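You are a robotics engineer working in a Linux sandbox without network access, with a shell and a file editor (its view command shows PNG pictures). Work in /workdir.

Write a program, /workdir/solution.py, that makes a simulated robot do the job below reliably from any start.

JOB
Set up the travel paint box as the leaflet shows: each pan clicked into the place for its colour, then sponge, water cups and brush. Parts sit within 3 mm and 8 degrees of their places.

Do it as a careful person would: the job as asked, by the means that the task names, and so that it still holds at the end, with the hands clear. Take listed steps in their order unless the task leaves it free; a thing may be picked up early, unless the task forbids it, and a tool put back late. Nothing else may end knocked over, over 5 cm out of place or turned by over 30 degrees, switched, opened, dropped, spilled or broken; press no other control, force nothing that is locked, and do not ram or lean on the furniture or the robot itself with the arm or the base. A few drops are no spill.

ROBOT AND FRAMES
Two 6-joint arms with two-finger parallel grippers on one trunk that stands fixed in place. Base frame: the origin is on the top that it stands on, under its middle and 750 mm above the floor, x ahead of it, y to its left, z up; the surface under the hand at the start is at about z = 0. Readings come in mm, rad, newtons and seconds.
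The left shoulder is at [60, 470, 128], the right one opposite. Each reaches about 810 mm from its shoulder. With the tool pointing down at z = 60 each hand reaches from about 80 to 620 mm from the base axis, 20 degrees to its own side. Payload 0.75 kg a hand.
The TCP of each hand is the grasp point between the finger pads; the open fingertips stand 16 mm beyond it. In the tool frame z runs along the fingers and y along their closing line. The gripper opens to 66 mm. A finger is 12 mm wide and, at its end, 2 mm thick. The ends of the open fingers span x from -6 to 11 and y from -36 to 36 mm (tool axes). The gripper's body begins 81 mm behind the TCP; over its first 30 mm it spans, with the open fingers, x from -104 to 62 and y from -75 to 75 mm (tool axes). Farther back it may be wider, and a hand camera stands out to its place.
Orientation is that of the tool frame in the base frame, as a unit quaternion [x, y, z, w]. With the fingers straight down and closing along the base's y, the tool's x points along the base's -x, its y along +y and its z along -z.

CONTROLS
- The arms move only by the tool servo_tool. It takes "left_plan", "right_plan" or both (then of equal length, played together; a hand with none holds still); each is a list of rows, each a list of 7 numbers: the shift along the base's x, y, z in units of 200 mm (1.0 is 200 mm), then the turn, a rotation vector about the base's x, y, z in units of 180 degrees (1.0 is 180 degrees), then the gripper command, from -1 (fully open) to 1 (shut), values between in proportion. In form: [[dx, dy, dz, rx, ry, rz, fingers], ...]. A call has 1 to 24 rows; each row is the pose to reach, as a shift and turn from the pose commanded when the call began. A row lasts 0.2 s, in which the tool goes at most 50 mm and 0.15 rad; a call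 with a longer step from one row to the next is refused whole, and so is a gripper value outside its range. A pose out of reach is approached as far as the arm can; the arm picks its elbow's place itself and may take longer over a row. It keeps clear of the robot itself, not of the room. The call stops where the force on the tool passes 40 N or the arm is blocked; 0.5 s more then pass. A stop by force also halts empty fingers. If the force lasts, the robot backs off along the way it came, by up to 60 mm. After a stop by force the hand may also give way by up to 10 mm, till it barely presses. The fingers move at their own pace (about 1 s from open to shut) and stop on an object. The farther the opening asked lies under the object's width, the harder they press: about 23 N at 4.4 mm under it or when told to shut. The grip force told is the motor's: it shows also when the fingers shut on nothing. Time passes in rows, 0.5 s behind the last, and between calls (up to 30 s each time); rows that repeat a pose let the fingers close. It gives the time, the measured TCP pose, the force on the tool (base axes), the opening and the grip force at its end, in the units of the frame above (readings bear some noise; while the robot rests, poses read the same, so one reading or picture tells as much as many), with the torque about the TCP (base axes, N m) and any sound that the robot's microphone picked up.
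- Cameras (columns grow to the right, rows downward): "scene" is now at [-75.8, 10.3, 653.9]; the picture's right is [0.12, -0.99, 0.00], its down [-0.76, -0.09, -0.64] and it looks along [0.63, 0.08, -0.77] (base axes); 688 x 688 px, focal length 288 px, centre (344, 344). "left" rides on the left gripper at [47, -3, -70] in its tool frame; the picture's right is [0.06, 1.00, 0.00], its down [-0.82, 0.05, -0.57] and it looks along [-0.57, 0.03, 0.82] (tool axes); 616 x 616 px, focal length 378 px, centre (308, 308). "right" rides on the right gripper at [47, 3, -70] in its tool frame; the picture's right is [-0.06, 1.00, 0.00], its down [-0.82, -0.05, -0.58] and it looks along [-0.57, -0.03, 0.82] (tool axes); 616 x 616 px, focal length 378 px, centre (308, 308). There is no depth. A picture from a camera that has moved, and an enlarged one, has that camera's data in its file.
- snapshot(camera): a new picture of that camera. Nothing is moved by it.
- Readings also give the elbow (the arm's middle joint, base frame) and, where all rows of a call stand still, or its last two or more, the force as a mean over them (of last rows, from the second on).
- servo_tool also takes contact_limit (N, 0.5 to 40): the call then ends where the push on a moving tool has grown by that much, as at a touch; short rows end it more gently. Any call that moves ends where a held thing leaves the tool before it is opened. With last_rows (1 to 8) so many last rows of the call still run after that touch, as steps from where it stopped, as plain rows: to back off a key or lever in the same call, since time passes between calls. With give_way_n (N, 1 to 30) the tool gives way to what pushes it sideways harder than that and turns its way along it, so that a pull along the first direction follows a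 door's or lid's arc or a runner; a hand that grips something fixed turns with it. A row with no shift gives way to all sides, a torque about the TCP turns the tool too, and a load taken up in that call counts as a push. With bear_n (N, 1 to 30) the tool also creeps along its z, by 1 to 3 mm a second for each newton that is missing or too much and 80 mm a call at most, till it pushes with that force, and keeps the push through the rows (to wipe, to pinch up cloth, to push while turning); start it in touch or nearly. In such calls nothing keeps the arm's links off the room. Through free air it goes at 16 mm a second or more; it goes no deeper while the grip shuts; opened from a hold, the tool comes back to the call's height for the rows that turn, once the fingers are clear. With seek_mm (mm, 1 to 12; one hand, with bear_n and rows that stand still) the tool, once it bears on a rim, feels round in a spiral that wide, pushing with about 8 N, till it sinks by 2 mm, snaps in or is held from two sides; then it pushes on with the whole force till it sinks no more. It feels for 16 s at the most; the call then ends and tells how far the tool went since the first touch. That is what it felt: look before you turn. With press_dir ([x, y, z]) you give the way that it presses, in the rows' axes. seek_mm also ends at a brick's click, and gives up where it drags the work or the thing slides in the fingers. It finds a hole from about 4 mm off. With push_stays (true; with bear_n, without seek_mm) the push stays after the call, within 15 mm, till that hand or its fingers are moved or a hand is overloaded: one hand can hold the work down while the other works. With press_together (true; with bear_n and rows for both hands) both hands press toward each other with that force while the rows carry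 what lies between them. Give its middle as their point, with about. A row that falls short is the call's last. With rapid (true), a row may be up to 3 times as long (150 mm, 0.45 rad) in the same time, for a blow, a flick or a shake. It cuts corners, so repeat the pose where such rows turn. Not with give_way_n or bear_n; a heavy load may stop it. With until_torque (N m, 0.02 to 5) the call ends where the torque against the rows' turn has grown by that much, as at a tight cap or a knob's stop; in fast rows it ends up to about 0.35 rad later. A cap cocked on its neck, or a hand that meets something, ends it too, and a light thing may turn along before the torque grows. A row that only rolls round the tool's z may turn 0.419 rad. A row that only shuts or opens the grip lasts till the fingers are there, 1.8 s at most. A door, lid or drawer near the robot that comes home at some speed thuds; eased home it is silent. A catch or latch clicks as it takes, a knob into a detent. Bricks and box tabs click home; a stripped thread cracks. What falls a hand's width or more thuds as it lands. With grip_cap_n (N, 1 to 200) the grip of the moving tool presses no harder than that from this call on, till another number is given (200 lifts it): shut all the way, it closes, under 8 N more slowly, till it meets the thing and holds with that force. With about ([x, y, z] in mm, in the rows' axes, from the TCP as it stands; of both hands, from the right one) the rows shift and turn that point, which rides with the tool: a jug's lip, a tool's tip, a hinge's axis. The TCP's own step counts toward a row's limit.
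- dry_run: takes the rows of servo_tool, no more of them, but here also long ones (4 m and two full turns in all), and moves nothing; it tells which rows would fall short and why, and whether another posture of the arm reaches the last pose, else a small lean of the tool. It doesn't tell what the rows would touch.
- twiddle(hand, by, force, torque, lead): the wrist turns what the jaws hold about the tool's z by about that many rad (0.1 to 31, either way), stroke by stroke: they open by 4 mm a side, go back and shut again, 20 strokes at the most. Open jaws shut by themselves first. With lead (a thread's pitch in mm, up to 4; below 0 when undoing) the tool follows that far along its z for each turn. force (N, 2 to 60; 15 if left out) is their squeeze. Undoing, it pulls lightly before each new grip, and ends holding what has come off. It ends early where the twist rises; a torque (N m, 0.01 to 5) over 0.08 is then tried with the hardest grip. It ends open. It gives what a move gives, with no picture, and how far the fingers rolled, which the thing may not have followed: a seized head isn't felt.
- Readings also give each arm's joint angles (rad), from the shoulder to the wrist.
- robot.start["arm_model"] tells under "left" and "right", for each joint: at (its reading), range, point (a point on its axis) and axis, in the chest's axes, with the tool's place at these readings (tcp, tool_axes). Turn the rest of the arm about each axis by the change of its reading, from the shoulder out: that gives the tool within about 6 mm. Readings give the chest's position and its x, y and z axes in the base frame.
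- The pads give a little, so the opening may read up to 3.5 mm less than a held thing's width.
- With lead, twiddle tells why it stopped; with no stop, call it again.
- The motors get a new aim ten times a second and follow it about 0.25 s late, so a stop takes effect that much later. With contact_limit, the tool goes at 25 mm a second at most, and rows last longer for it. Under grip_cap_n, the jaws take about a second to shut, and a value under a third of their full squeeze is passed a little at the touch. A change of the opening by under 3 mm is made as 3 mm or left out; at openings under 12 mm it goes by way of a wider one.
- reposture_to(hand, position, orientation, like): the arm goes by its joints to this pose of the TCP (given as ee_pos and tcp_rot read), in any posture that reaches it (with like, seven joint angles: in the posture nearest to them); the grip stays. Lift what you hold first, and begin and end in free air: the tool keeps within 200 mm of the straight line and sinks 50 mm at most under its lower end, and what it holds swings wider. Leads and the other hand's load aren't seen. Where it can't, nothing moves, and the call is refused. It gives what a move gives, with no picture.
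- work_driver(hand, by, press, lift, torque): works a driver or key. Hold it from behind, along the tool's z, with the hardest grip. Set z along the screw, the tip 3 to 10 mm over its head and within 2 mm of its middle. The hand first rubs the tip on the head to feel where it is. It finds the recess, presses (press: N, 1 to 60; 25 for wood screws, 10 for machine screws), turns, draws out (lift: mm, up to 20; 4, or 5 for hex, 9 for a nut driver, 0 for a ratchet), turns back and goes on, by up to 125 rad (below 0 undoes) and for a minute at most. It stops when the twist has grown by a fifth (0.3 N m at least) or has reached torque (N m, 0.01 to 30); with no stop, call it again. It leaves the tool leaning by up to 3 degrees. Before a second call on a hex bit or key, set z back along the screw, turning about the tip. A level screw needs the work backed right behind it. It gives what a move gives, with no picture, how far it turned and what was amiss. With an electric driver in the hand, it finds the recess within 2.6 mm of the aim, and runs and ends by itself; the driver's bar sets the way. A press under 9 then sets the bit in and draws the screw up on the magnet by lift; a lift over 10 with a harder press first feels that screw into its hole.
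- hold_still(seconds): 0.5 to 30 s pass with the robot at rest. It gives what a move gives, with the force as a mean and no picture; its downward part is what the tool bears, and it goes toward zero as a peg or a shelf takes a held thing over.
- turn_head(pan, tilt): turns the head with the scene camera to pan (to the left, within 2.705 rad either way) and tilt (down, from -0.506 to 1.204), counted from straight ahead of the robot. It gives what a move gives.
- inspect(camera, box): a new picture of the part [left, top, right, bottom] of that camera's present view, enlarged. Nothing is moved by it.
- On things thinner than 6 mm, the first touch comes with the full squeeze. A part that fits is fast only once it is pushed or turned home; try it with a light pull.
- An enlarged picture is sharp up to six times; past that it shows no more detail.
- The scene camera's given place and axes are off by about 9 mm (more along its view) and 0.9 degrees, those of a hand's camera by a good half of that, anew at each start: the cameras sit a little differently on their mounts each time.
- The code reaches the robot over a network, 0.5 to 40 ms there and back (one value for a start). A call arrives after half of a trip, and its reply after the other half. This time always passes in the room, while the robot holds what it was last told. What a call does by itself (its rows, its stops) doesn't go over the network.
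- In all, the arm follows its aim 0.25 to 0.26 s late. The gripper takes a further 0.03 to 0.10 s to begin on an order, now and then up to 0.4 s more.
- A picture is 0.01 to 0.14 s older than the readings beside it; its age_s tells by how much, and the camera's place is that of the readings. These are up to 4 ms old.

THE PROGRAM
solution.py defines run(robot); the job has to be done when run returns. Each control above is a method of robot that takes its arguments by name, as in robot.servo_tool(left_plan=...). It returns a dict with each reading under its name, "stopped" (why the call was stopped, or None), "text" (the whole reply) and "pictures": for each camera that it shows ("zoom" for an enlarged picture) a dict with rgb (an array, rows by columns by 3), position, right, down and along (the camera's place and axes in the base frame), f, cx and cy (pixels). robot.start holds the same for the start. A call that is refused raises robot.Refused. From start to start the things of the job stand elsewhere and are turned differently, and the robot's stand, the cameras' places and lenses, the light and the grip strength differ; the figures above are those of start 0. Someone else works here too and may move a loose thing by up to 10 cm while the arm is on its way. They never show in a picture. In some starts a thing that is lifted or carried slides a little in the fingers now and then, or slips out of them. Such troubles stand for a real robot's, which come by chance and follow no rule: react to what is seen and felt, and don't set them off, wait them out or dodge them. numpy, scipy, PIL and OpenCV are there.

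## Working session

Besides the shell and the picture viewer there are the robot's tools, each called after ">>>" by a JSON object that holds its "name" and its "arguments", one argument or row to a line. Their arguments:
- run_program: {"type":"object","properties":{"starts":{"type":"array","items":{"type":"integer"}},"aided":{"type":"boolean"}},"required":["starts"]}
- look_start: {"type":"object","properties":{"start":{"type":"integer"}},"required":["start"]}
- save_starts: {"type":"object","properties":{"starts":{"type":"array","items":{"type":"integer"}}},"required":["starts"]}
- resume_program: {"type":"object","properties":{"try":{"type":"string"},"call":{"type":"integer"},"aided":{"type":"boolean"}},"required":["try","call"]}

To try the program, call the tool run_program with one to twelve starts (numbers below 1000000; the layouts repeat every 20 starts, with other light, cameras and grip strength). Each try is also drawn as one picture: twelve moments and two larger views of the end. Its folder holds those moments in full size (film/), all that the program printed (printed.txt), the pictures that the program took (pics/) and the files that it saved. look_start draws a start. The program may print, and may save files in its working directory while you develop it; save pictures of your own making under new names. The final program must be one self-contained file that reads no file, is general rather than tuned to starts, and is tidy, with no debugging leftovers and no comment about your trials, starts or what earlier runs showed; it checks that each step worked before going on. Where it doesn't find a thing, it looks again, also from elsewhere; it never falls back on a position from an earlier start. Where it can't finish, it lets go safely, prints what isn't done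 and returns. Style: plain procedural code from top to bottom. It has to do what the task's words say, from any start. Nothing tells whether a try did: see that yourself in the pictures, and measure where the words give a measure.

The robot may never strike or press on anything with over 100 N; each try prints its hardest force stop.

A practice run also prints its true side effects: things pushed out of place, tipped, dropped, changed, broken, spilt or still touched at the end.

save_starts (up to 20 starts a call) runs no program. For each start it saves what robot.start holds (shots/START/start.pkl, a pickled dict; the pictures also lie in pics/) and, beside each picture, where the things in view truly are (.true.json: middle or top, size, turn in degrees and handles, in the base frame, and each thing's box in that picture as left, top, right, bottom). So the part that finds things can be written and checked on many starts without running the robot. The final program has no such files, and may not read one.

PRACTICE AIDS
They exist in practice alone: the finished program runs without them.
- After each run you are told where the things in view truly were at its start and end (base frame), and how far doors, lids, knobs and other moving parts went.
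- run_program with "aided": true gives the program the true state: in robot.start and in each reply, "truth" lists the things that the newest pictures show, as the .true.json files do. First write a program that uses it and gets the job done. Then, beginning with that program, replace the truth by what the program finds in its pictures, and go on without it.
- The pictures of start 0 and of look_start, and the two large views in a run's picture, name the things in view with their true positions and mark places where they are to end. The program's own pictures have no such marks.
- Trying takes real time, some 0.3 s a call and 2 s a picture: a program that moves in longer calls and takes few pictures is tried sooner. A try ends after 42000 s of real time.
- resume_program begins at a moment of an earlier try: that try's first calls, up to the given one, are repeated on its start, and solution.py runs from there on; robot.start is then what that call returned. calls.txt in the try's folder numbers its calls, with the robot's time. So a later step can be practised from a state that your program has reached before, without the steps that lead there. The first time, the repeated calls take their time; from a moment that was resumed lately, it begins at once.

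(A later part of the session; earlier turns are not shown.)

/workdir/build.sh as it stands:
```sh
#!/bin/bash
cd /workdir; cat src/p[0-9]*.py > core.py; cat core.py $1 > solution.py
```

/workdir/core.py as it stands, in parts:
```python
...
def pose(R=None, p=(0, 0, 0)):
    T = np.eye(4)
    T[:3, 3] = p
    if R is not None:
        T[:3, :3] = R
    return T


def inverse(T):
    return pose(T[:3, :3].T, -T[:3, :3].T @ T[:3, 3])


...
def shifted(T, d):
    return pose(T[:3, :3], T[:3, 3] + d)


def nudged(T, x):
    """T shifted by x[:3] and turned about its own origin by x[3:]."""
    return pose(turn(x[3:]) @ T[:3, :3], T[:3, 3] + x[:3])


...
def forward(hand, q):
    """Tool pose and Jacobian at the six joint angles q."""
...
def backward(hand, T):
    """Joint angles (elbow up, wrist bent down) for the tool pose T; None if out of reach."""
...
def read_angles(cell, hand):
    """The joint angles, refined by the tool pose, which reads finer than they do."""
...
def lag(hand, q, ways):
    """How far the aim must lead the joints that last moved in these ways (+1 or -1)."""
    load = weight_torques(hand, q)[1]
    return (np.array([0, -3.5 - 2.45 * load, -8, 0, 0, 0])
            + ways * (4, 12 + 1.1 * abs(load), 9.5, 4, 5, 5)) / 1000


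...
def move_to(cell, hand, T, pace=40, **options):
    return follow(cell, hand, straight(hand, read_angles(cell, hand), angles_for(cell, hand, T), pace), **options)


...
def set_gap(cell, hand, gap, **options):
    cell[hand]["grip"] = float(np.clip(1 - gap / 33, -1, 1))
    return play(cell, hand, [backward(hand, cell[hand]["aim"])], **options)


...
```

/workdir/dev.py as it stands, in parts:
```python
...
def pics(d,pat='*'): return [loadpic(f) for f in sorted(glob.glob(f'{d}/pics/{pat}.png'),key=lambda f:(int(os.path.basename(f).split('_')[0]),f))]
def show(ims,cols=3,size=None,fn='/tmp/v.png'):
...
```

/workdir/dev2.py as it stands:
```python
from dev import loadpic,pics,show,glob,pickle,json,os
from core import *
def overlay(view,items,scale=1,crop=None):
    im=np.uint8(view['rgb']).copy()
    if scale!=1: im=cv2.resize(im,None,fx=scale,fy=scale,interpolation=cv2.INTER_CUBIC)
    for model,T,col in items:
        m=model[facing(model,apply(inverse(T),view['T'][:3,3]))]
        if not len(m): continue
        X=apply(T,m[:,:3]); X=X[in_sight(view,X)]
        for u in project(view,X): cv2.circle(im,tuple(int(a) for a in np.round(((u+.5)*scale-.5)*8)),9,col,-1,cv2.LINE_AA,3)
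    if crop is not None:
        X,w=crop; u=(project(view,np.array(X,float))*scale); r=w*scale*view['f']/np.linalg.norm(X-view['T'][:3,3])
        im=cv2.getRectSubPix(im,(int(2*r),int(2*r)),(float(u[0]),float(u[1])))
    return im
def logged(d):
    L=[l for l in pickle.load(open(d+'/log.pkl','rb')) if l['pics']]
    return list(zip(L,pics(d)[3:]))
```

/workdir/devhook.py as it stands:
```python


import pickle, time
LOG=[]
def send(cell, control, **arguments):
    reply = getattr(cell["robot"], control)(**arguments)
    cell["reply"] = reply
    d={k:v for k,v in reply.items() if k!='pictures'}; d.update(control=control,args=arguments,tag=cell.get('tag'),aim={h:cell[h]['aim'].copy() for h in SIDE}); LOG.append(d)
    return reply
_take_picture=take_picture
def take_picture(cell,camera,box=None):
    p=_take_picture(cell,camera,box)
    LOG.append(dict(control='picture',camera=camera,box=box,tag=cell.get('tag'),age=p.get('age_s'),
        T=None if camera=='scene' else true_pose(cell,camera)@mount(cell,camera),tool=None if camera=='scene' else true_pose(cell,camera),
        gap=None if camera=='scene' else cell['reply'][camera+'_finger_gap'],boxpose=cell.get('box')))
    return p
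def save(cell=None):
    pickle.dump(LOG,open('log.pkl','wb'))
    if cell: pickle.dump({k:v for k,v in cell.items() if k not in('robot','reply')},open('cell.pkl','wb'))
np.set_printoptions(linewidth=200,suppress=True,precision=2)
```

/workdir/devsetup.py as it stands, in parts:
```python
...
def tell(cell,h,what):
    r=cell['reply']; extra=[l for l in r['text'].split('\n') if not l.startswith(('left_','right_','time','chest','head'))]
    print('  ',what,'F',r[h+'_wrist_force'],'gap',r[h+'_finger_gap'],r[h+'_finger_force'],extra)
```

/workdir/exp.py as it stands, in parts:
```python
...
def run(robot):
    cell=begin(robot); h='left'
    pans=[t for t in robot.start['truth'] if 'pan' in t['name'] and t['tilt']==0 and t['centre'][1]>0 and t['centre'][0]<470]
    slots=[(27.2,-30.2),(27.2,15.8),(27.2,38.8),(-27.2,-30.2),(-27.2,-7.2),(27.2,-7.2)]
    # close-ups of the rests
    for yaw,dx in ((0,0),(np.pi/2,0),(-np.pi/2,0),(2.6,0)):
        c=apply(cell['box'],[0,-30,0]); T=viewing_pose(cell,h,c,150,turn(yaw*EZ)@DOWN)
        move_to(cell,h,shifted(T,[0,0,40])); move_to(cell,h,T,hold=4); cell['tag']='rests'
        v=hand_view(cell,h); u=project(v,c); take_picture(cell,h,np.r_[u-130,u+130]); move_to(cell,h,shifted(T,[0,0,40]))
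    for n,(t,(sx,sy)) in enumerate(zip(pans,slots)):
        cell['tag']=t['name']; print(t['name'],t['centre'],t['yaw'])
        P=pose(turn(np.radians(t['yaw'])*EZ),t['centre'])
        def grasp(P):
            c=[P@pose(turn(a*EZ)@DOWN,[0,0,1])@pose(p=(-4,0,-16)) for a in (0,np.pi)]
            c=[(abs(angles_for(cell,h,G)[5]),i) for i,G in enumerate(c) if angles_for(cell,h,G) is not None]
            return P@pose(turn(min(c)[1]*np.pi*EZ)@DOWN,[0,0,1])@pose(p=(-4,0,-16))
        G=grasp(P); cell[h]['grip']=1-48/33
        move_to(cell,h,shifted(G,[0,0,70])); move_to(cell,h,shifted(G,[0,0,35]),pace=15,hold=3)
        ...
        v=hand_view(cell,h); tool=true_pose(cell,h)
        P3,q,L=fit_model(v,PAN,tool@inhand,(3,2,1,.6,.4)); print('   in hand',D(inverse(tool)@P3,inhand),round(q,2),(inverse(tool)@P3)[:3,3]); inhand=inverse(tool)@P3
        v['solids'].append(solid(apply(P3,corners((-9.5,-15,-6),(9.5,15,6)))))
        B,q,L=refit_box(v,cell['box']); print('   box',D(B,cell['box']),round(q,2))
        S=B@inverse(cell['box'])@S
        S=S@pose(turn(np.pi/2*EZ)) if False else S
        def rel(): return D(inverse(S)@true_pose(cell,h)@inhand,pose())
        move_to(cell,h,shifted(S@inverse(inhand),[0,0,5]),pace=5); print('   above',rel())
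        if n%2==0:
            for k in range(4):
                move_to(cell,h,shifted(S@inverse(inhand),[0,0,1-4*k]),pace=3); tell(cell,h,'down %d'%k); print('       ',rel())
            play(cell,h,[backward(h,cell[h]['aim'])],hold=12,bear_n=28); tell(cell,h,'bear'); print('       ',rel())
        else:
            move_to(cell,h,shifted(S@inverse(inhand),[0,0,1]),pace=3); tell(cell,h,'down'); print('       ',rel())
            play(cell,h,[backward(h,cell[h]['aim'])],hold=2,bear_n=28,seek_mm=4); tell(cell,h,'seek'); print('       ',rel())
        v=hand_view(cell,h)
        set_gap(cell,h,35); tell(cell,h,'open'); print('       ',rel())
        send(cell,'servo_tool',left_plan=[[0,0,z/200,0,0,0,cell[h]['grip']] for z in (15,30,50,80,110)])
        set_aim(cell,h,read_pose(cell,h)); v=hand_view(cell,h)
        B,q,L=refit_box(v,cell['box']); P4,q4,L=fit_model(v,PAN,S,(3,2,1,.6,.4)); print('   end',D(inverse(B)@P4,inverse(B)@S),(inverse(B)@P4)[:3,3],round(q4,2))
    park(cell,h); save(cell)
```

View /tmp/v.png

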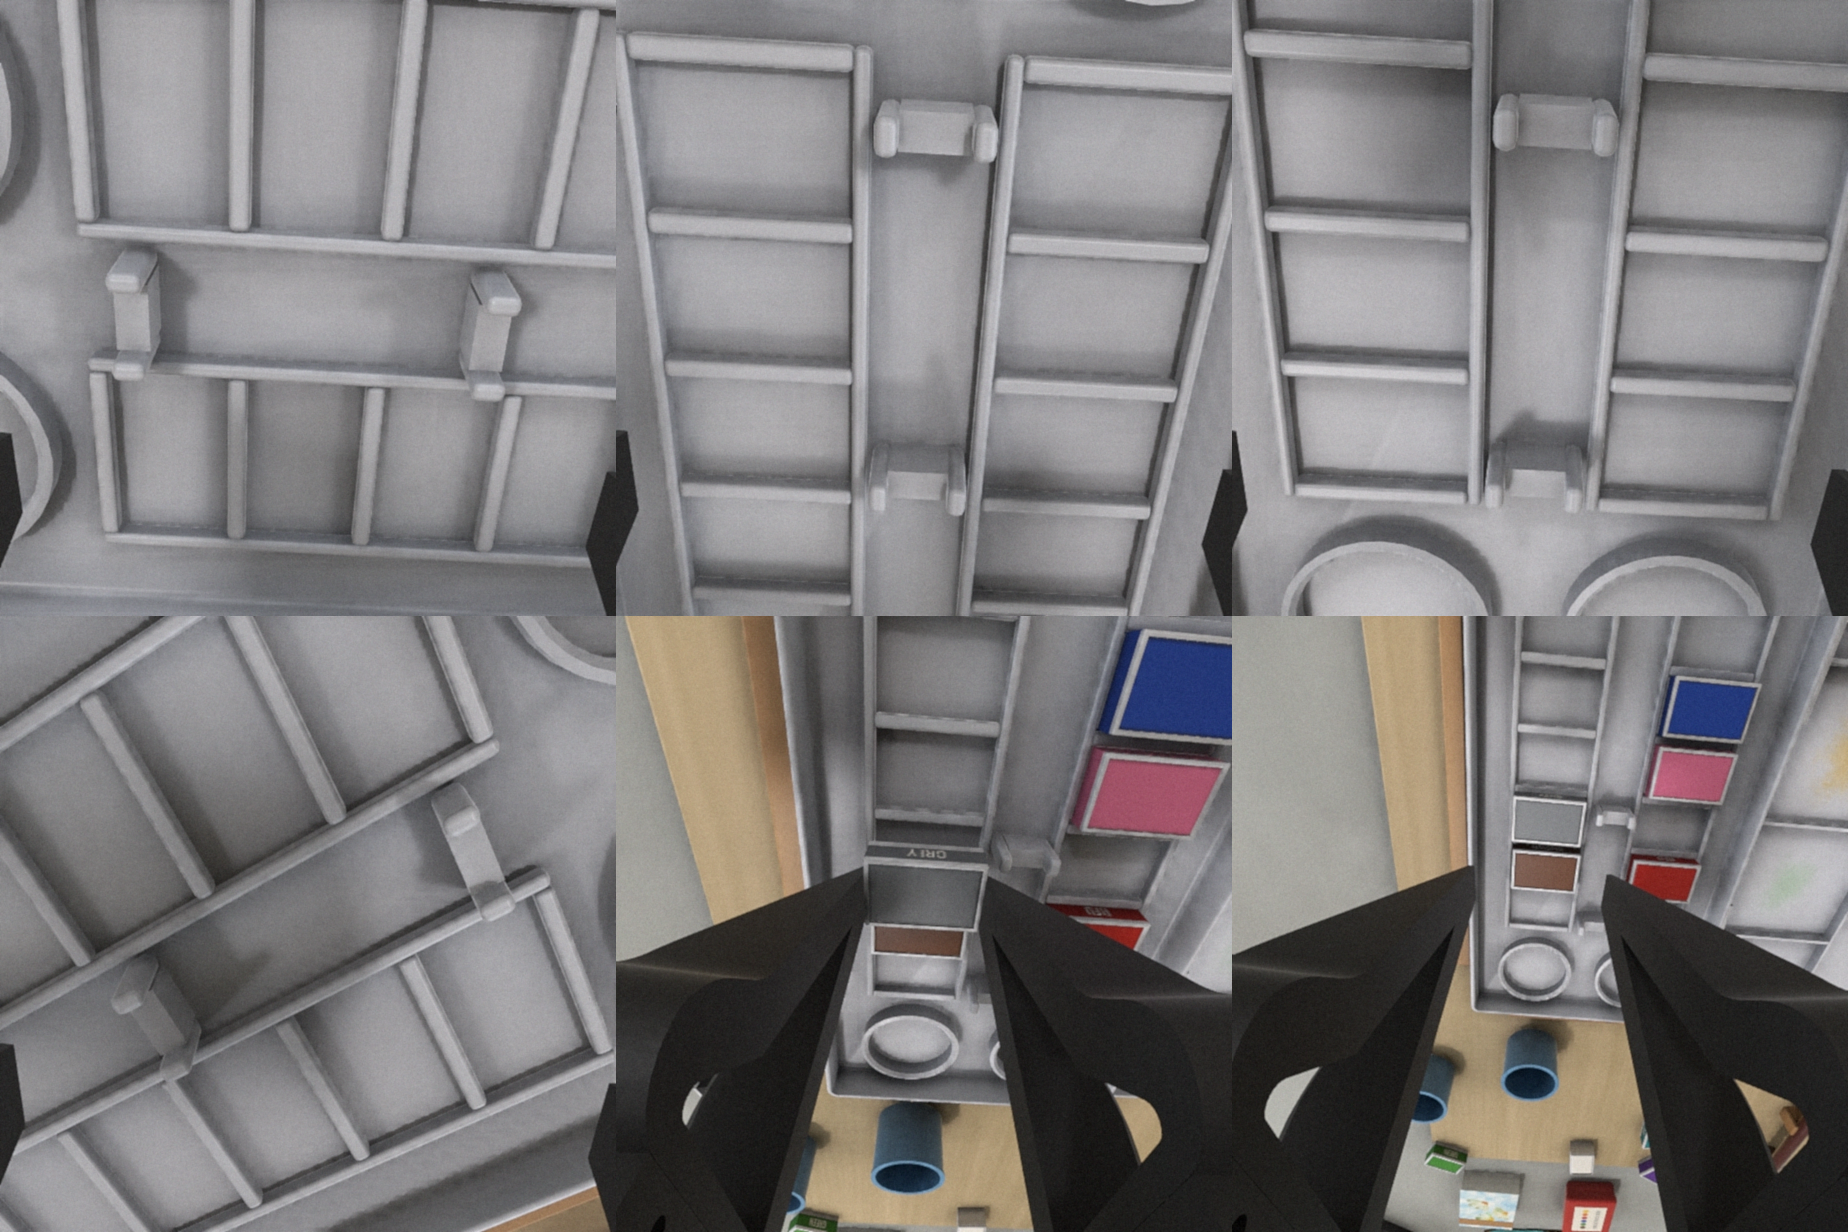

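```bash
cd /workdir && python3 - <<'E'
import pickle,collections
L=pickle.load(open('runs/011_start2/log.pkl','rb'))
keys=collections.Counter(k for l in L for k in l); print(keys)
lines=collections.Counter(x.split(':')[0] for l in L if 'text' in l for x in l['text'].split('\n')); print(lines)
for l in L:
    if 'text' in l and ('click' in l['text'] or 'sound' in l['text']): print(l['tag'],l['args'].keys(),l['text'][-200:])
print([ (l['tag'],str(l['truth'])[:2000]) for l in L if 'truth' in l][-1])
E
tail -5 runs/011_start2/calls.txt; grep -i -E "click|sound|thud" runs/011_start2/calls.txt | head
```

```text
Counter({'control': 146, 'tag': 146, 'stopped': 107, 'text': 107, 'time': 107, 'left_ee_pos': 107, 'left_tcp_rot': 107, 'left_wrist_force': 107, 'left_torque': 107, 'left_finger_gap': 107, 'left_finger_force': 107, 'left_joint angles': 107, 'left_elbow': 107, 'right_ee_pos': 107, 'right_tcp_rot': 107, 'right_wrist_force': 107, 'right_torque': 107, 'right_finger_gap': 107, 'right_finger_force': 107, 'right_joint angles': 107, 'right_elbow': 107, 'chest position': 107, 'chest axes': 107, 'head pan, tilt': 107, 'truth': 107, 'args': 107, 'aim': 107, "left joints allow a turn about the tool's z of": 99, 'left_mean force': 89, 'right_mean force': 89, 'camera': 39, 'box': 39, 'age': 39, 'T': 39, 'tool': 39, 'gap': 39, 'boxpose': 39, 'the left tool went since the first touch': 2, "right joints allow a turn about the tool's z of": 1})
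Counter({'time': 107, 'left_ee_pos': 107, 'left_tcp_rot': 107, 'left_wrist_force': 107, 'left_torque': 107, 'left_finger_gap': 107, 'left_finger_force': 107, 'left_joint angles': 107, 'left_elbow': 107, 'right_ee_pos': 107, 'right_tcp_rot': 107, 'right_wrist_force': 107, 'right_torque': 107, 'right_finger_gap': 107, 'right_finger_force': 107, 'right_joint angles': 107, 'right_elbow': 107, 'chest position': 107, 'chest axes': 107, 'head pan, tilt': 107, "left joints allow a turn about the tool's z of": 99, 'left_mean force': 89, 'right_mean force': 89, 'the left tool went since the first touch': 2, "right joints allow a turn about the tool's z of": 1})
('grey full pan', "[{'name': 'firm sponge block', 'centre': [368.0, 396.0, 23.0], 'size': [16.0, 76.0, 20.0], 'yaw': 67.0, 'tilt': 0, 'foot_top_z': [13.0, 33.0]}, {'name': 'small water cup', 'centre': [200.0, -101.0, 27.0], 'size': [34.0, 34.0, 29.0], 'yaw': -96.0, 'tilt': 0, 'foot_top_z': [13.0, 42.0]}, {'name': 'small water cup', 'centre': [269.0, -69.0, 27.0], 'size': [34.0, 34.0, 29.0], 'yaw': 75.0, 'tilt': 0, 'foot_top_z': [13.0, 42.0]}, {'name': 'short travel brush', 'centre': [467.0, -122.0, 28.0], 'size': [142.0, 9.0, 9.0], 'yaw': -90.0, 'tilt': 15, 'foot_top_z': [22.0, 33.0]}, {'name': 'white full pan', 'centre': [318.0, -195.0, 19.0], 'size': [19.0, 30.0, 12.0], 'yaw': 6.0, 'tilt': 0, 'foot_top_z': [13.0, 25.0]}, {'name': 'yellow full pan', 'centre': [481.0, 328.0, 19.0], 'size': [19.0, 30.0, 12.0], 'yaw': -98.0, 'tilt': 0, 'foot_top_z': [13.0, 25.0]}, {'name': 'orange full pan', 'centre': [544.0, -161.0, 19.0], 'size': [19.0, 30.0, 12.0], 'yaw': 118.0, 'tilt': 0, 'foot_top_z': [13.0, 25.0]}, {'name': 'red full pan', 'centre': [321.0, 62.0, 21.0], 'size': [19.0, 30.0, 12.0], 'yaw': -90.0, 'tilt': 0, 'foot_top_z':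 [15.0, 27.0]}, {'name': 'pink full pan', 'centre': [321.0, 108.0, 21.0], 'size': [19.0, 30.0, 12.0], 'yaw': -90.0, 'tilt': 0, 'foot_top_z': [15.0, 27.0]}, {'name': 'purple full pan', 'centre': [386.0, -208.0, 19.0], 'size': [19.0, 30.0, 12.0], 'yaw': -127.0, 'tilt': 0, 'foot_top_z': [13.0, 25.0]}, {'name': 'blue full pan', 'centre': [321.0, 131.0, 21.0], 'size': [19.0, 30.0, 12.0], 'yaw': 90.0, 'tilt': 0, 'foot_top_z': [15.0, 27.0]}, {'name': 'teal full pan', 'centre': [370.0, -149.0, 19.0], 'size': [19.0, 30.0, 12.0], 'yaw': 3.0, 'tilt': 0, 'foot_top_z': [13.0, 25.0]}, {'name': 'green full pan', 'centre': [205.0, -208.0, 19.0], 'size': [19.0, 30.0, 12.0], 'yaw': -116.0, 'tilt': 0, 'foot_top_z': [13.0, 25.0]}, {'name': 'brown full pan', 'centre': [267.0, 63.0, 21.0], 'size': [19.0, 30.0, 12.0], 'yaw': -90.0, 'tilt': 0, 'foot_top_z': [15.0, 27.0]}, {'name': 'grey ful")
142 266.3 s servo_tool
143 267.8 s servo_tool
144 268.6 s reposture_to
145 268.6 s snapshot
146 273.4 s servo_tool
```

View /workdir/runs/011_start2/film.png

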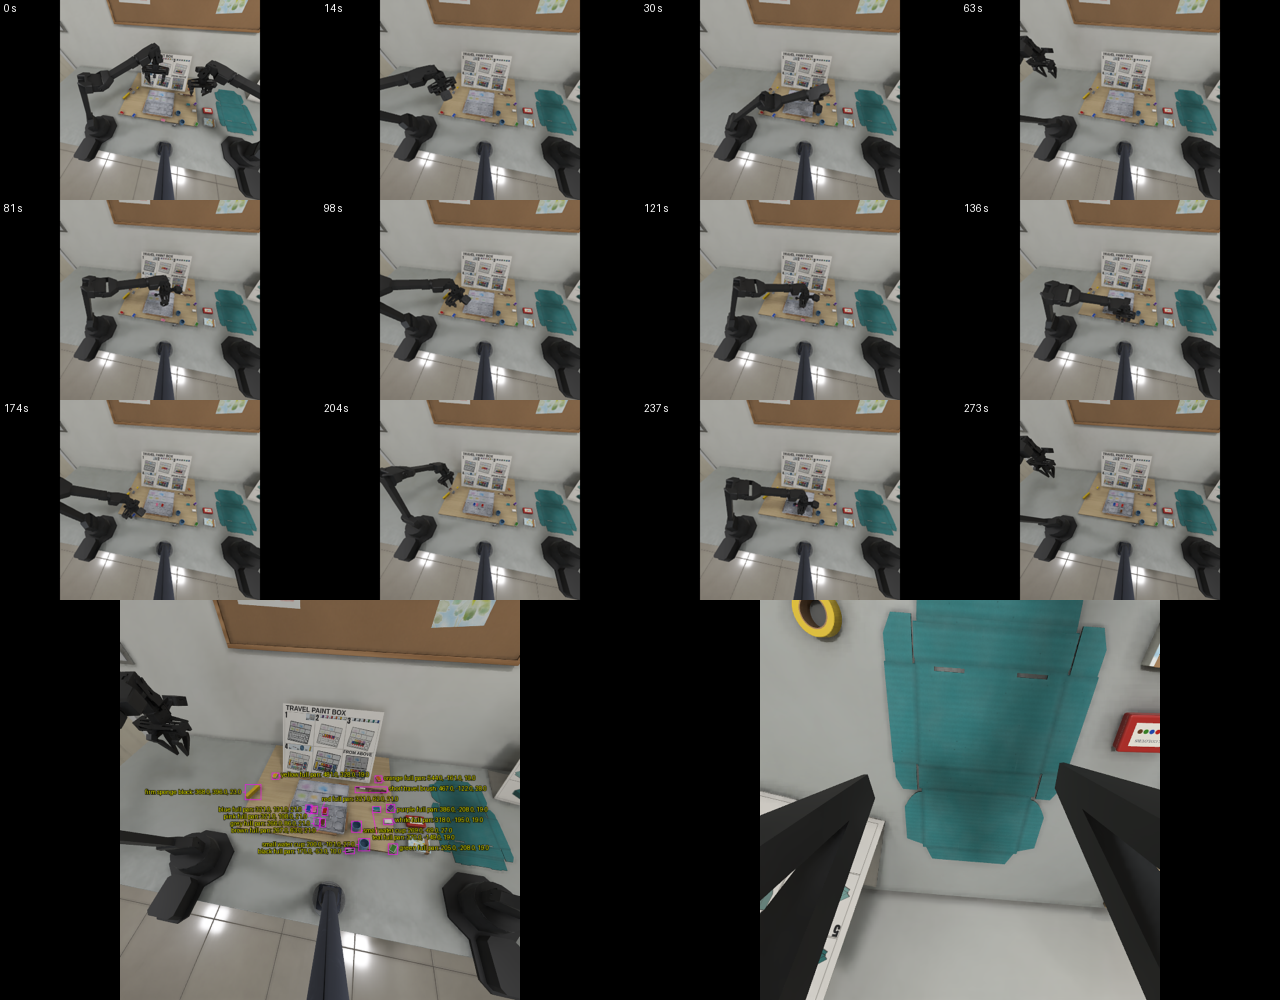

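```bash
cd /workdir
python3 - <<'E'
s=open('devsetup.py').read()
s=s.replace("('left_','right_','time','chest','head')","('left_','right_','time','chest','head','left joints','right joints')")
open('devsetup.py','w').write(s)
s=open('exp.py').read()
a=s.index("    slots=["); b=s.index("    for n,(t,")
s=s[:a]+'''    names='white yellow orange red pink purple blue teal green brown grey black'.split()
    slots=[(27.2 if i<6 else -27.2,61.8-23*(i%6)) for i in [names.index(t['name'].split()[0]) for t in pans]]
'''+s[b:]
a=s.index("        if n%2==0:"); b=s.index("        set_gap(cell,h,35)")
s=s[:a]+'''        for k in range(6):
            move_to(cell,h,shifted(S@inverse(inhand),[0,0,1-4*k]),pace=3); tell(cell,h,'down %d'%k); print('       ',rel())
        if n%2==0:
            for z in (0,3,6,10):
                move_to(cell,h,shifted(S@inverse(inhand),[0,0,z]),pace=3); tell(cell,h,'pull %d'%z); print('       ',rel())
            move_to(cell,h,shifted(S@inverse(inhand),[0,0,-10]),pace=3); tell(cell,h,'again'); print('       ',rel())
        move_to(cell,h,S@inverse(inhand),pace=5); tell(cell,h,'relax')
'''+s[b:]
open('exp.py','w').write(s)
E
./build.sh "devhook.py devsetup.py exp.py"
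```

```text
(no output)
```

>>> {"name": "run_program", "arguments": {
  "starts": [2],
  "aided": true
}}

```text
start 2: the program ran to its end; ended at 257 s after 150 calls; force stops 2, the hardest at 48 N; side effects: none; picture: runs/012_start2/film.png
truly, at the start (base frame, mm): firm sponge block middle [367.0, 395.0, 23.0], turned 68.0 degrees; small water cup middle [199.0, -102.0, 27.0], turned -96.0 degrees; small water cup middle [268.0, -70.0, 27.0], turned 75.0 degrees; short travel brush middle [466.0, -122.0, 28.0], turned -90.0 degrees; white full pan middle [318.0, -196.0, 19.0], turned 6.0 degrees; yellow full pan middle [480.0, 328.0, 19.0], turned -98.0 degrees; orange full pan middle [544.0, -161.0, 19.0], turned 118.0 degrees; red full pan middle [203.0, 368.0, 19.0], turned -18.0 degrees; pink full pan middle [195.0, 37.0, 19.0], turned -6.0 degrees; purple full pan middle [386.0, -209.0, 19.0], turned -127.0 degrees; blue full pan middle [196.0, 267.0, 19.0], turned 73.0 degrees; teal full pan middle [370.0, -150.0, 19.0], turned 3.0 degrees; green full pan middle [205.0, -209.0, 19.0], turned -116.0 degrees; brown full pan middle [451.0, 391.0, 19.0], turned 67.0 degrees; grey full pan middle [420.0, 348.0, 19.0], turned -97.0 degrees; black full pan middle [175.0, -53.0, 10.0], turned 145.0 degrees
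truly, at the end (base frame, mm): firm sponge block middle [367.0, 395.0, 23.0], turned 68.0 degrees; small water cup middle [199.0, -102.0, 27.0], turned -96.0 degrees; small water cup middle [268.0, -70.0, 27.0], turned 75.0 degrees; short travel brush middle [467.0, -122.0, 28.0], turned -90.0 degrees; white full pan middle [318.0, -196.0, 19.0], turned 6.0 degrees; yellow full pan middle [480.0, 328.0, 19.0], turned -98.0 degrees; orange full pan middle [544.0, -161.0, 19.0], turned 118.0 degrees; red full pan middle [320.0, 82.0, 22.0], turned -90.0 degrees; pink full pan middle [321.0, 60.0, 21.0], turned -90.0 degrees; purple full pan middle [386.0, -209.0, 19.0], turned -127.0 degrees; blue full pan middle [266.0, 151.0, 22.0], turned 90.0 degrees; teal full pan middle [370.0, -150.0, 19.0], turned 3.0 degrees; green full pan middle [205.0, -209.0, 19.0], turned -116.0 degrees; brown full pan middle [267.0, 82.0, 22.0], turned -91.0 degrees; grey full pan middle [266.0, 60.0, 22.0], turned -90.0 degrees; black full pan middle [175.0, -53.0, 10.0], turned 145.0 degrees
 0.11]
   relax F [-0.2, 0.1, -2.7] gap 28.8 30.5 ['stops so far: 2, the hardest at 48 N']
   open F [0.5, -1.3, -1.9] gap 35.0 0.0 ['stops so far: 2, the hardest at 48 N']
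        [ 0.63  0.77 12.24  0.22  0.08 -0.02]
   end [ 0.38 -2.19 -5.97 -6.88  6.05 -1.25] [-27.58  -9.29  -1.97] 0.77
grey full pan [420.0, 348.0, 19.0] -97.0
   seen [  -5.28    2.64   -0.34   -0.16    1.65 -178.8 ] 0.89
   at [-0.21 -0.01 -0.    0.07  0.07 -0.1 ]
   shut F [-1.3, 0.2, 5.5] gap 28.8 29.9 ['stops so far: 2, the hardest at 48 N']
   lift F [-0.3, 0.9, -3.5] gap 28.8 30.2 ['stops so far: 2, the hardest at 48 N']
   in hand [ 0.3  -0.33 -0.39  0.06 -0.44  0.18] 0.9 [ 4.28 -0.13 15.91]
   box [ 1.06 -1.08  1.26  0.07 -0.53 -0.06] 0.57
   above [-1.57 -0.71  5.18 -0.06  0.21  0.05]
   down 0 F [1.4, -1.6, 13.2] gap 28.8 29.9 ['stops so far: 2, the hardest at 48 N']
        [-2.07 -1.19  4.24 -0.31  0.29  0.06]
   down 1 F [1.4, 0.4, 17.4] gap 28.8 30.1 ['stops so far: 2, the hardest at 48 N']
        [-2.39 -1.44  3.47 -0.38  0.71 -0.18]
   down 2 F [-0.8, 3.6, 19.1] gap 28.8 30.8 ['stops so far: 2, the hardest at 48 N']
        [-2.39 -1.44  3.46 -0.38  0.71 -0.18]
   down 3 F [-1.3, 5.5, 26.0] gap 28.8 30.1 ['stops so far: 2, the hardest at 48 N']
        [-2.92 -1.59  3.07 -0.54  1.19 -0.  ]
   down 4 F [-2.9, 7.6, 28.2] gap 28.8 30.2 ['stops so far: 2, the hardest at 48 N']
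        [-3.15 -1.55  2.72 -0.71  1.35  0.  ]
   down 5 F [-4.4, 11.3, 30.5] gap 28.8 30.1 ['stops so far: 2, the hardest at 48 N']
        [-3.76 -1.97  1.85 -0.78  1.76  0.01]
   pull 0 F [-1.2, 4.5, 1.4] gap 28.8 29.9 ['stops so far: 2, the hardest at 48 N']
        [-2.59 -0.07  2.39  0.01  0.29  0.22]
   pull 3 F [2.7, -5.3, -1.0] gap 28.8 30.0 ['stops so far: 2, the hardest at 48 N']
        [ 0.7  -0.26  1.96 -0.15 -0.35 -0.42]
   pull 6 F [-1.0, 0.5, -3.7] gap 28.8 30.1 ['stops so far: 2, the hardest at 48 N']
        [-1.41  0.35  6.11 -0.07  0.05 -0.19]
   pull 10 F [-0.5, 0.8, -1.9] gap 28.8 30.6 ['stops so far: 2, the hardest at 48 N']
        [-0.45 -0.69 10.33  0.27  0.06  0.2 ]
   again F [-0.8, 4.7, 21.5] gap 28.8 30.2 ['stops so far: 2, the hardest at 48 N']
        [-0.44 -2.15 -1.24 -0.56  0.54  0.  ]
   relax F [-1.2, 5.5, -0.8] gap 28.8 29.8 ['stops so far: 2, the hardest at 48 N']
   open F [-2.0, 4.2, -1.4] gap 35.0 0.2 ['stops so far: 2, the hardest at 48 N']
        [-0.88  0.09  0.18  0.17 -0.2   0.06]
   end [ 0.43 -0.   -0.69 -2.63 -0.12  0.1 ] [-27.3  -31.28   2.38] 0.83
```

```bash
cd /workdir && head -62 runs/012_start2/printed.txt | cut -c1-150; grep -c -i click runs/012_start2/printed.txt
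```

```text
left True 9 [-1.03 -0.04  0.14  1.12  1.96  2.04  0.   -0.52 -0.21  3.72  2.    0.    5.35  0.33 -3.19  0.45  0.56 -0.46]
box [289.92  91.42  18.     0.     0.     0.91] rms 0.4183870966695435 1.3113987802084865
red full pan [203.0, 368.0, 19.0] -18.0
   seen [  -5.72   -0.07   -1.45   -0.95    1.22 -179.24] 0.9
   at [ 0.62  0.36 -0.33  0.05 -0.09 -0.12]
   shut F [1.4, 0.6, 11.1] gap 28.8 30.1 []
   lift F [0.8, -0.2, -4.1] gap 28.8 30.3 []
   in hand [ 0.09  0.5  -0.27 -0.22 -0.15 -0.42] 0.84 [ 4.29 -0.06 16.08]
   box [-0.25  0.16  1.01 -0.36 -0.23 -0.01] 0.79
   above [-0.   -0.41  3.4  -0.01 -0.07  0.14]
   down 0 F [1.2, -1.0, 12.7] gap 28.8 29.7 []
        [ 0.25 -0.61  1.78 -0.    0.09  0.15]
   down 1 F [-0.1, 1.3, 17.7] gap 28.8 30.0 []
        [ 0.26 -0.6   1.78 -0.    0.09  0.22]
   down 2 F [-2.4, 3.0, 20.9] gap 28.8 29.6 []
        [-0.63 -1.26  1.61 -0.16  0.42  0.23]
   down 3 F [-1.5, 6.8, 26.7] gap 28.8 30.2 []
        [-0.75 -1.28  1.64 -0.23  0.83  0.23]
   down 4 F [-3.9, 7.2, 31.6] gap 28.8 29.8 []
        [-0.85 -1.36  1.75 -0.72  0.99  0.08]
   down 5 F [-3.6, 10.1, 32.4] gap 28.8 29.8 []
        [-0.87 -1.4   1.73 -0.8   1.08 -0.08]
   pull 0 F [-2.0, 4.0, 1.0] gap 28.8 30.1 []
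        [-0.87 -1.28  1.71 -0.08 -0.14 -0.43]
   pull 3 F [3.4, -3.5, -0.9] gap 28.8 30.1 []
        [-0.25  0.12  2.05  0.15 -0.23 -0.11]
   pull 6 F [2.9, -2.5, -2.0] gap 28.8 30.0 []
        [ 0.68  0.87  3.99  0.32 -0.39 -0.11]
   pull 10 F [0.5, -1.4, -1.8] gap 28.8 29.9 []
        [-1.73  1.53  9.97  0.17  0.25  0.04]
   again F [-4.8, 4.6, 23.9] gap 28.8 29.7 []
        [-3.1   0.07  2.9  -0.56  0.82 -0.01]
   relax F [-2.7, 2.0, 3.8] gap 28.8 30.2 []
   open F [-0.8, 1.1, 6.6] gap 35.0 0.2 []
        [-2.09 -3.88  3.19 -0.48  0.27 -0.1 ]
   end [ 0.22  0.7   0.33  3.39  6.55 -1.72] [27.19 -7.42  4.11] 0.63
pink full pan [195.0, 37.0, 19.0] -6.0
   seen [  -1.54   -0.52    0.05   -0.37    0.15 -179.07] 0.93
   at [-2.49 -0.61 -1.34  0.24  0.41 -0.18]
   shut F [0.2, -0.9, 8.9] gap 28.8 30.3 []
   lift F [-0.4, -0.5, -2.0] gap 28.8 30.1 []
   in hand [ 0.02 -1.04 -0.12  0.7  -0.04  0.02] 0.85 [ 1.56 -0.05 15.32]
   box [-0.18  0.82  0.97 -0.37 -0.24  0.  ] 0.72
   above [ 0.36  0.88  4.24  0.01 -0.11  0.07]
   down 0 F [-0.6, 1.8, 4.5] gap 28.8 30.1 []
        [-0.16  0.98  0.88 -0.23  0.13 -0.24]
   down 1 F [-5.7, 8.4, 9.1] gap 28.8 30.2 []
        [-1.42 -0.33  0.77  0.02  0.54 -0.17]
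   down 2 F [-3.4, 1.3, 20.2] gap 28.8 30.0 []
        [-1.4  -0.48  0.35 -0.14  0.54 -0.17]
   down 3 F [-4.5, 3.3, 17.3] gap 28.8 29.9 ['heard: snap']
        [-1.14 -0.17 -0.41 -0.39  0.78 -0.08]
   down 4 F [-5.2, 5.6, 25.8] gap 28.8 30.1 []
        [-1.19 -0.37 -0.52 -0.38  0.95 -0.08]
   down 5 F [-6.2, 7.0, 28.7] gap 28.8 30.1 []
        [-1.25 -0.59 -0.56 -0.46  1.19 -0.08]
   relax F [-3.0, 3.5, -0.3] gap 28.8 29.4 []
   open F [-3.0, 4.8, 0.0] gap 35.0 0.0 []
        [ 0.17 -1.48  0.26  0.09 -0.19  0.23]
   end [ 0.8  -0.64 -0.56  3.22 -0.3   0.02] [ 27.49 -29.85   3.06] 0.74
blue full pan [196.0, 267.0, 19.0] 73.0
   seen [-4.03 -0.35 -0.93  0.59 -0.12  0.39] 0.91
0
```

```bash
cd /workdir && sed -n 62,118p runs/012_start2/printed.txt | cut -c1-250 | sed "s/'stops so far[^']*'//"; python3 -c "
from dev import *
P=pics('runs/012_start2'); print([os.path.basename(p['fn']) for p in P][14:])
show([P[i]['rgb'] for i in (15,16,18,19,21,22)],3)"
```

```text
   seen [-4.03 -0.35 -0.93  0.59 -0.12  0.39] 0.91
   at [-0.19  0.43 -0.9  -0.06  0.24 -0.3 ]
   shut F [1.5, 0.1, 6.6] gap 28.8 29.9 []
   lift F [0.6, -0.2, -3.3] gap 28.8 30.0 []
   in hand [ 0.21  0.15  0.01 -0.73 -0.3  -0.38] 0.92 [ 3.7  -0.   15.76]
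   box [ 0.87 -0.46  1.26 -0.19 -0.3  -0.03] 0.85
   above [-0.61  0.54  4.94 -0.15  0.11  0.28]
   down 0 F [-0.1, -0.9, 4.0] gap 28.8 30.0 []
        [-0.28  0.36  0.56 -0.07  0.03  0.29]
   down 1 F [-2.6, 2.3, 14.8] gap 28.8 30.6 []
        [-0.61  0.01  0.22 -0.24  0.19  0.38]
   down 2 F [-3.1, 4.4, 22.7] gap 28.8 30.6 ['heard: snap']
        [-0.61  0.08 -1.   -0.32  0.26  0.39]
   down 3 F [-5.5, 8.9, 26.4] gap 28.8 30.2 []
        [-0.88 -0.25 -1.55 -0.39  0.51  0.31]
   down 4 F [-6.6, 9.8, 34.5] gap 28.8 29.8 []
        [-0.91 -0.49 -1.87 -0.22  0.85  0.15]
   down 5 F [-0.3, 0.3, 4.0] gap 28.8 30.1 [, 'stopped in row 7 (left hand): the force on the tool passed its limit at 48 N (the readings are from after the stop); the commanded pose is now the measured one']
        [-0.87 -0.71 -1.61 -0.55  0.85  0.15]
   pull 0 F [-0.9, 1.3, -3.4] gap 28.8 29.9 ['heard: pop', ]
        [-2.29 -1.49 11.15  0.04  0.13  0.02]
   pull 3 F [1.5, -3.3, -0.5] gap 28.8 30.6 []
        [-1.39 -0.99 14.16  0.13  0.06 -0.56]
   pull 6 F [1.9, -1.8, -1.2] gap 28.8 29.9 []
        [-0.44 -0.26 15.89  0.12 -0.11  0.  ]
   pull 10 F [1.3, -1.7, -0.8] gap 28.8 30.2 []
        [ 1.49  0.93 19.05  0.36 -0.36 -0.01]
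   again F [0.9, -0.6, 2.0] gap 28.8 29.9 []
        [-4.29 -2.2  13.76 -0.58  1.6   0.11]
   relax F [-1.1, 0.3, -1.1] gap 28.8 30.2 []
   open F [-1.1, -0.6, -1.0] gap 35.0 0.1 []
        [-0.42 -0.11 14.47 -0.03  0.54  0.02]
   end [-0.78 -0.66 -1.6  -1.84  6.36 -1.04] [-27.91  61.22   2.81] 0.79
brown full pan [451.0, 391.0, 19.0] 67.0
   seen [-5.69  3.   -0.21 -1.16 -0.34  0.99] 0.91
   at [-0.76 -0.   -0.77  0.12 -0.15 -0.1 ]
   shut F [-1.5, -0.1, 1.9] gap 28.8 29.7 []
   lift F [-0.3, -0.3, -1.8] gap 28.8 30.1 []
   in hand [-0.17  0.8  -0.22 -0.49 -0.43 -0.44] 0.93 [ 3.97 -0.06 16.09]
   box [ 0.67 -0.63  1.17 -0.2  -0.35  0.08] 0.71
   above [-1.1  -0.66  3.51 -0.18  0.17 -0.09]
   down 0 F [-1.1, -0.9, 5.0] gap 28.8 30.6 []
        [-0.22 -0.02  1.38 -0.26 -0.07  0.16]
   down 1 F [-1.4, 1.5, 13.7] gap 28.8 30.4 []
        [0.08 0.35 0.81 0.49 0.02 0.26]
   down 2 F [-3.5, 4.8, 20.3] gap 28.8 29.7 []
        [ 0.16  0.32  0.78  0.4  -0.23  0.26]
   down 3 F [-6.2, 8.3, 28.4] gap 28.8 29.9 []
        [ 0.16  0.42  0.78  0.4  -0.23  0.18]
   down 4 F [-8.3, 10.3, 33.3] gap 28.8 30.1 []
        [ 0.18  0.46  0.8   0.47 -0.64  0.02]
   down 5 F [-2.1, 0.4, 3.9] gap 28.8 29.9 [, 'stopped in row 9 (left hand): the force on the tool passed its limit at 43 N (the readings are from after the stop); the commanded pose is now the measured one']
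        [ 0.21  0.61  0.86  0.63 -0.8   0.11]
   relax F [-0.2, 0.1, -2.7] gap 28.8 30.5 []
   open F [0.5, -1.3, -1.9] gap 35.0 0.0 []
        [ 0.63  0.77 12.24  0.22  0.08 -0.02]
   end [ 0.38 -2.19 -5.97 -6.88  6.05 -1.25] [-27.58  -9.29  -1.97] 0.77
['037_left.png', '045_left.png', '066_left.png', '070_left.png', '077_left.png', '092_left.png', '095_left.png', '102_left.png', '122_left.png', '127_left.png', '135_left.png', '148_left.png', '152_left.png', '158_left.png', '177_left.png']
```

View /tmp/v.png

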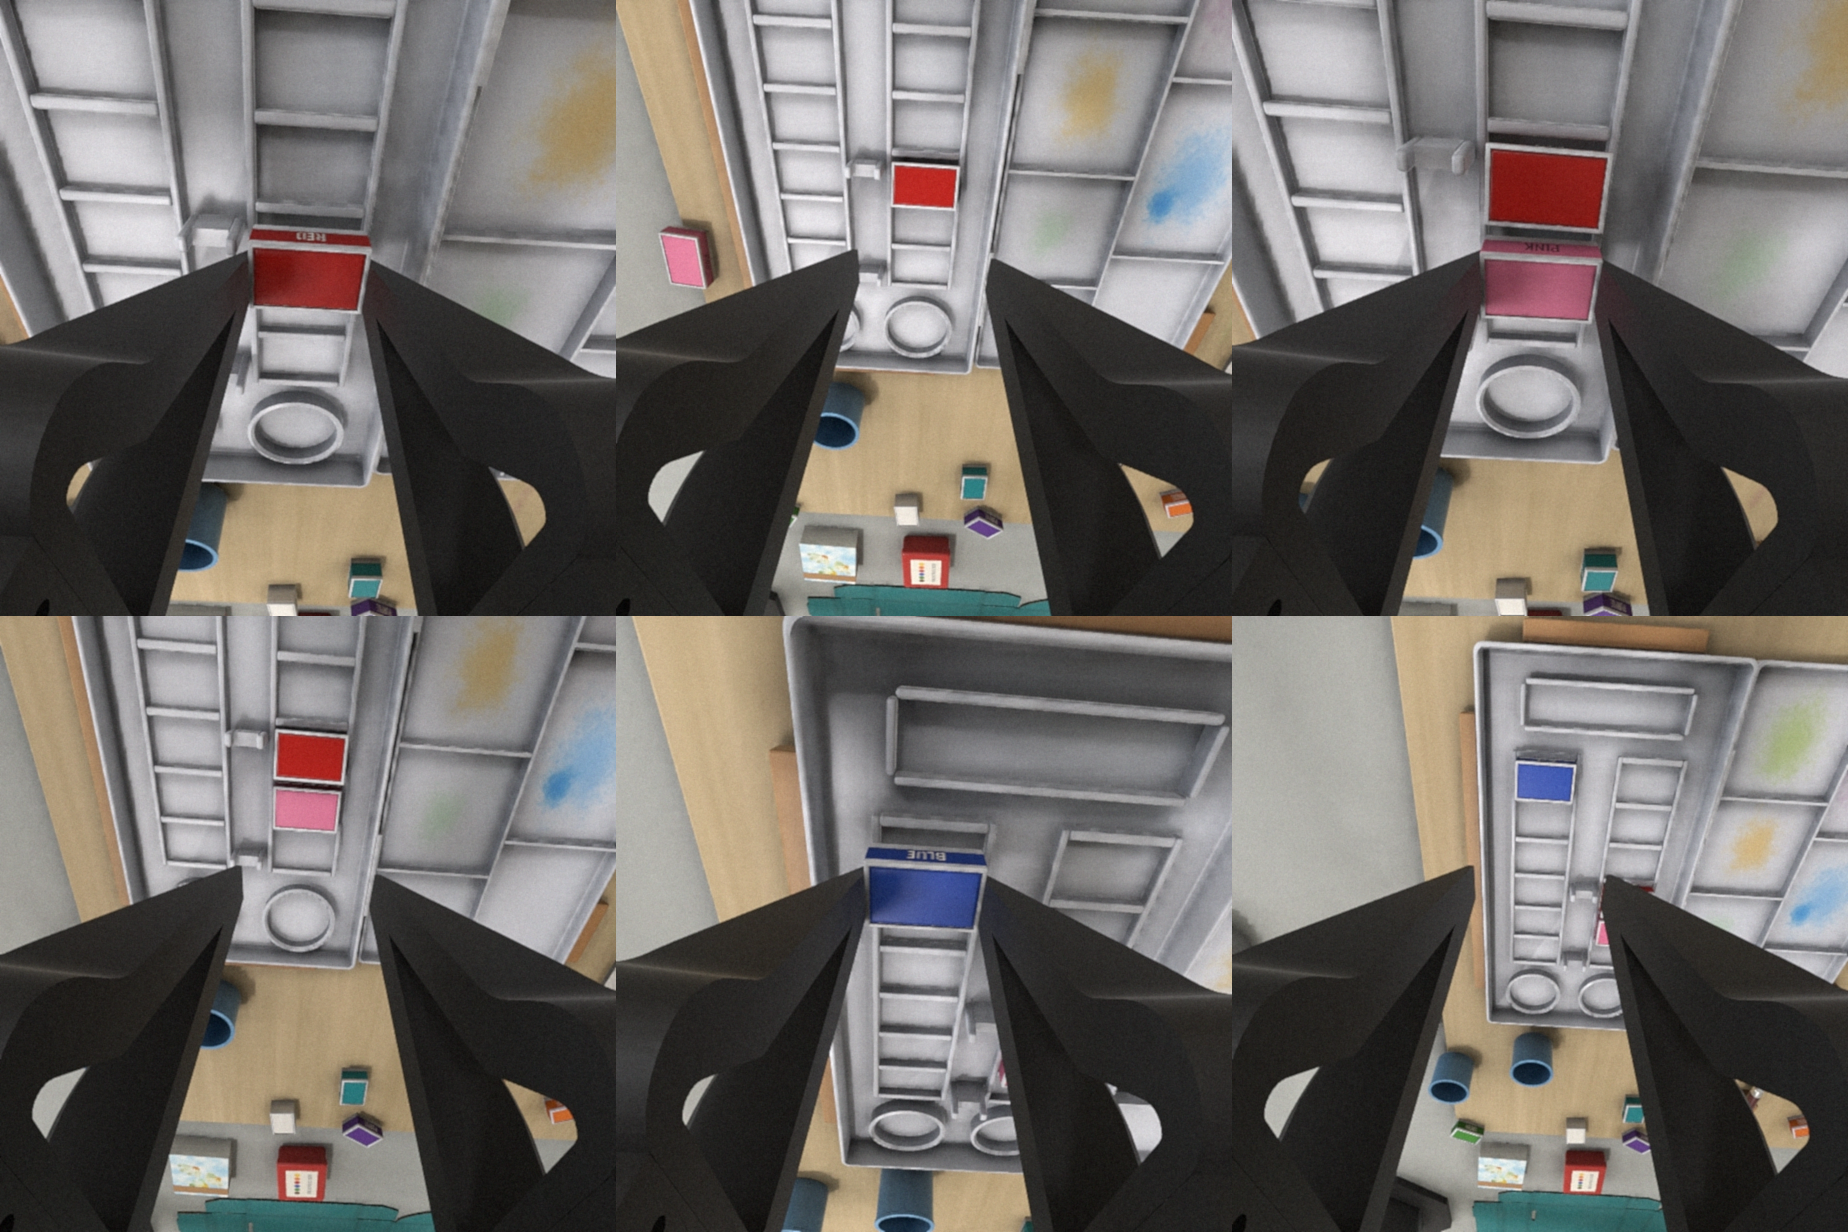

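```bash
cd /workdir
cat > an6.py <<'E'
from dev2 import *
L=[l for l in pickle.load(open('runs/012_start2/log.pkl','rb')) if l['control']=='servo_tool']
print([ (l['heard']) for l in L if 'heard' in l])
R=[];skip=False
for l in L:
    if l['stopped']: skip=True
    if 'left_plan' in l['args'] and len(l['args']['left_plan'])==5 and l['args']['left_plan'][-1][2]==110/200: skip=False; continue
    if skip or 'left_mean force' not in l or not l['tag'] or 'left_plan' not in l['args']: continue
    rows=np.array(l['args']['left_plan'])[-1]
    aim=nudged(l['aim']['left'],rows[:6]*(200,200,200,np.pi,np.pi,np.pi))
    cell=dict(reply=l); q=read_angles(cell,'left'); qa=backward('left',aim); T,J=forward('left',q)
    tau=J[:3].T@np.array(l['left_mean force'])/1000+J[3:].T@np.array(l['left_torque'])
    R.append(np.r_[(qa-q-lag('left',q,np.zeros(6)))*1000,-tau,l['left_mean force']])
R=np.array(R); big=R[:,14]>8
print(R[big].round(1)[:30])
for j in range(6):
    A=np.c_[R[big,6+j],np.ones(big.sum())]; c=np.linalg.lstsq(A,R[big,j],rcond=None)[0]; print(j,'mrad/Nm',c,(A@c-R[big,j]).std())
E
python3 an6.py
```

```text
['snap', 'snap', 'pop']
[[ -2.2  22.1   9.5   3.1  -5.2  -5.3   0.2   4.4   2.7   0.1  -0.1   0.    1.1  -0.6   9.7]
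 [ -2.2  27.8  14.3   3.2 -15.8  -6.8   0.3   7.8   4.   -0.   -0.7   0.   -0.1   1.4  17.8]
 [ -1.7  34.2  17.5   2.3 -19.2  -5.9  -0.    9.    4.1  -0.3  -1.3   0.   -1.9   3.   21.3]
 [  7.5  44.3  15.2  -0.9 -20.2  -3.4   1.1  10.8   4.3  -0.   -2.    0.   -1.3   6.4  26. ]
 [  4.9  54.7  12.4  -2.5 -20.9  -6.2   0.6  12.9   5.1  -0.4  -2.4  -0.1  -3.3   7.2  31.1]
 [  4.8  62.   14.5  -2.1 -28.4  -3.7   0.8  14.1   4.8  -0.4  -3.1   0.   -4.5  10.3  34.6]
 [ -8.   42.7  18.7  -3.3 -19.2   0.9  -1.   10.3   4.1  -0.4  -1.5   0.   -5.5   4.7  23.7]
 [ -3.4  32.7  15.2  -7.1 -13.3   9.9  -0.7   8.8   4.1  -0.1  -0.8   0.1  -2.9   2.4  19.2]
 [ -4.4  42.4   9.9  -5.3 -11.9   6.7  -0.8   7.8   3.1  -0.3  -1.2   0.1  -3.7   3.2  17.7]
 [ -3.4  49.2  12.1  -7.1 -18.5   8.5  -0.6  11.7   4.5  -0.2  -1.9   0.1  -5.    6.2  26.6]
 [ -2.6  57.5  12.1  -8.3 -22.4   9.9  -0.5  13.3   4.8  -0.2  -2.3   0.1  -6.    8.2  30.5]
 [ -5.8  26.1  11.1   6.2  -9.  -14.7  -0.1   5.1   2.3  -0.1  -0.8  -0.1  -2.1   2.5  14.6]
 [ -6.2  32.5  12.4   6.9 -14.9 -15.6  -0.4   8.3   3.4  -0.1  -1.4  -0.   -4.2   4.7  23.9]
 [ -5.3  40.7  13.9   5.5 -20.2 -12.5  -0.2   9.2   2.8  -0.1  -2.2  -0.   -5.8   8.3  27.2]
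 [ -1.5  49.4  15.4  -1.4 -27.1  -2.   -0.2  11.2   3.4  -0.   -2.7  -0.1  -7.1  10.   33. ]
 [  0.9  27.3  11.5   4.7 -10.9  -6.6  -0.1   5.1   2.1   0.2  -0.7  -0.1  -1.8   2.8  12.3]
 [ -5.7  35.4  13.    9.  -17.4 -13.5  -0.4   7.9   2.7   0.3  -1.4  -0.1  -4.2   5.9  19.2]
 [ -5.4  41.7  17.7   9.  -28.3 -11.9  -0.8  10.9   3.5   0.2  -2.3  -0.   -6.4   8.5  27.2]
 [ -4.4  52.5  14.9   6.7 -29.4  -7.   -0.7  13.3   3.9   0.4  -3.   -0.1  -7.8  11.6  33.6]
 [  3.1  22.3  18.2  -1.   -8.7   1.9   0.4   6.    3.8   0.1   0.2   0.    1.5  -0.9  12.8]
 [  4.1  30.5  16.1   5.   -7.8  -2.    0.8   8.    4.6   0.5  -0.1   0.    1.4   1.1  17.3]
 [  4.1  36.4  20.8   4.9 -18.3   8.2   0.5   8.8   4.2   0.3  -0.8   0.1  -0.2   3.6  20. ]
 [  4.5  46.   17.8   3.7 -16.1   6.1   0.5  11.2   5.1   0.3  -1.2   0.1  -1.3   5.2  25.6]
 [  3.5  53.5  18.5   5.3 -20.6   4.4   0.4  12.5   5.1   0.3  -1.7   0.   -2.5   7.5  28.7]
 [  4.7  60.8  17.6   3.2 -20.    6.4   0.6  12.8   4.6   0.2  -2.1   0.   -3.5  10.1  29.8]
 [  5.6  37.6  12.4   1.4 -12.5   4.4   0.6   9.    4.    0.3  -1.1  -0.   -0.7   4.3  20.8]]
0 mrad/Nm [ 7.03 -0.7 ] 1.9180763959047837
1 mrad/Nm [4.06 1.8 ] 3.5886294511853145
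2 mrad/Nm [1.69 8.13] 2.580003997603838
3 mrad/Nm [12.11  1.32] 3.7406536469198444
4 mrad/Nm [ 6.81 -7.48] 2.5034343261885006
5 mrad/Nm [104.55  -3.02] 5.5825453941127945
```

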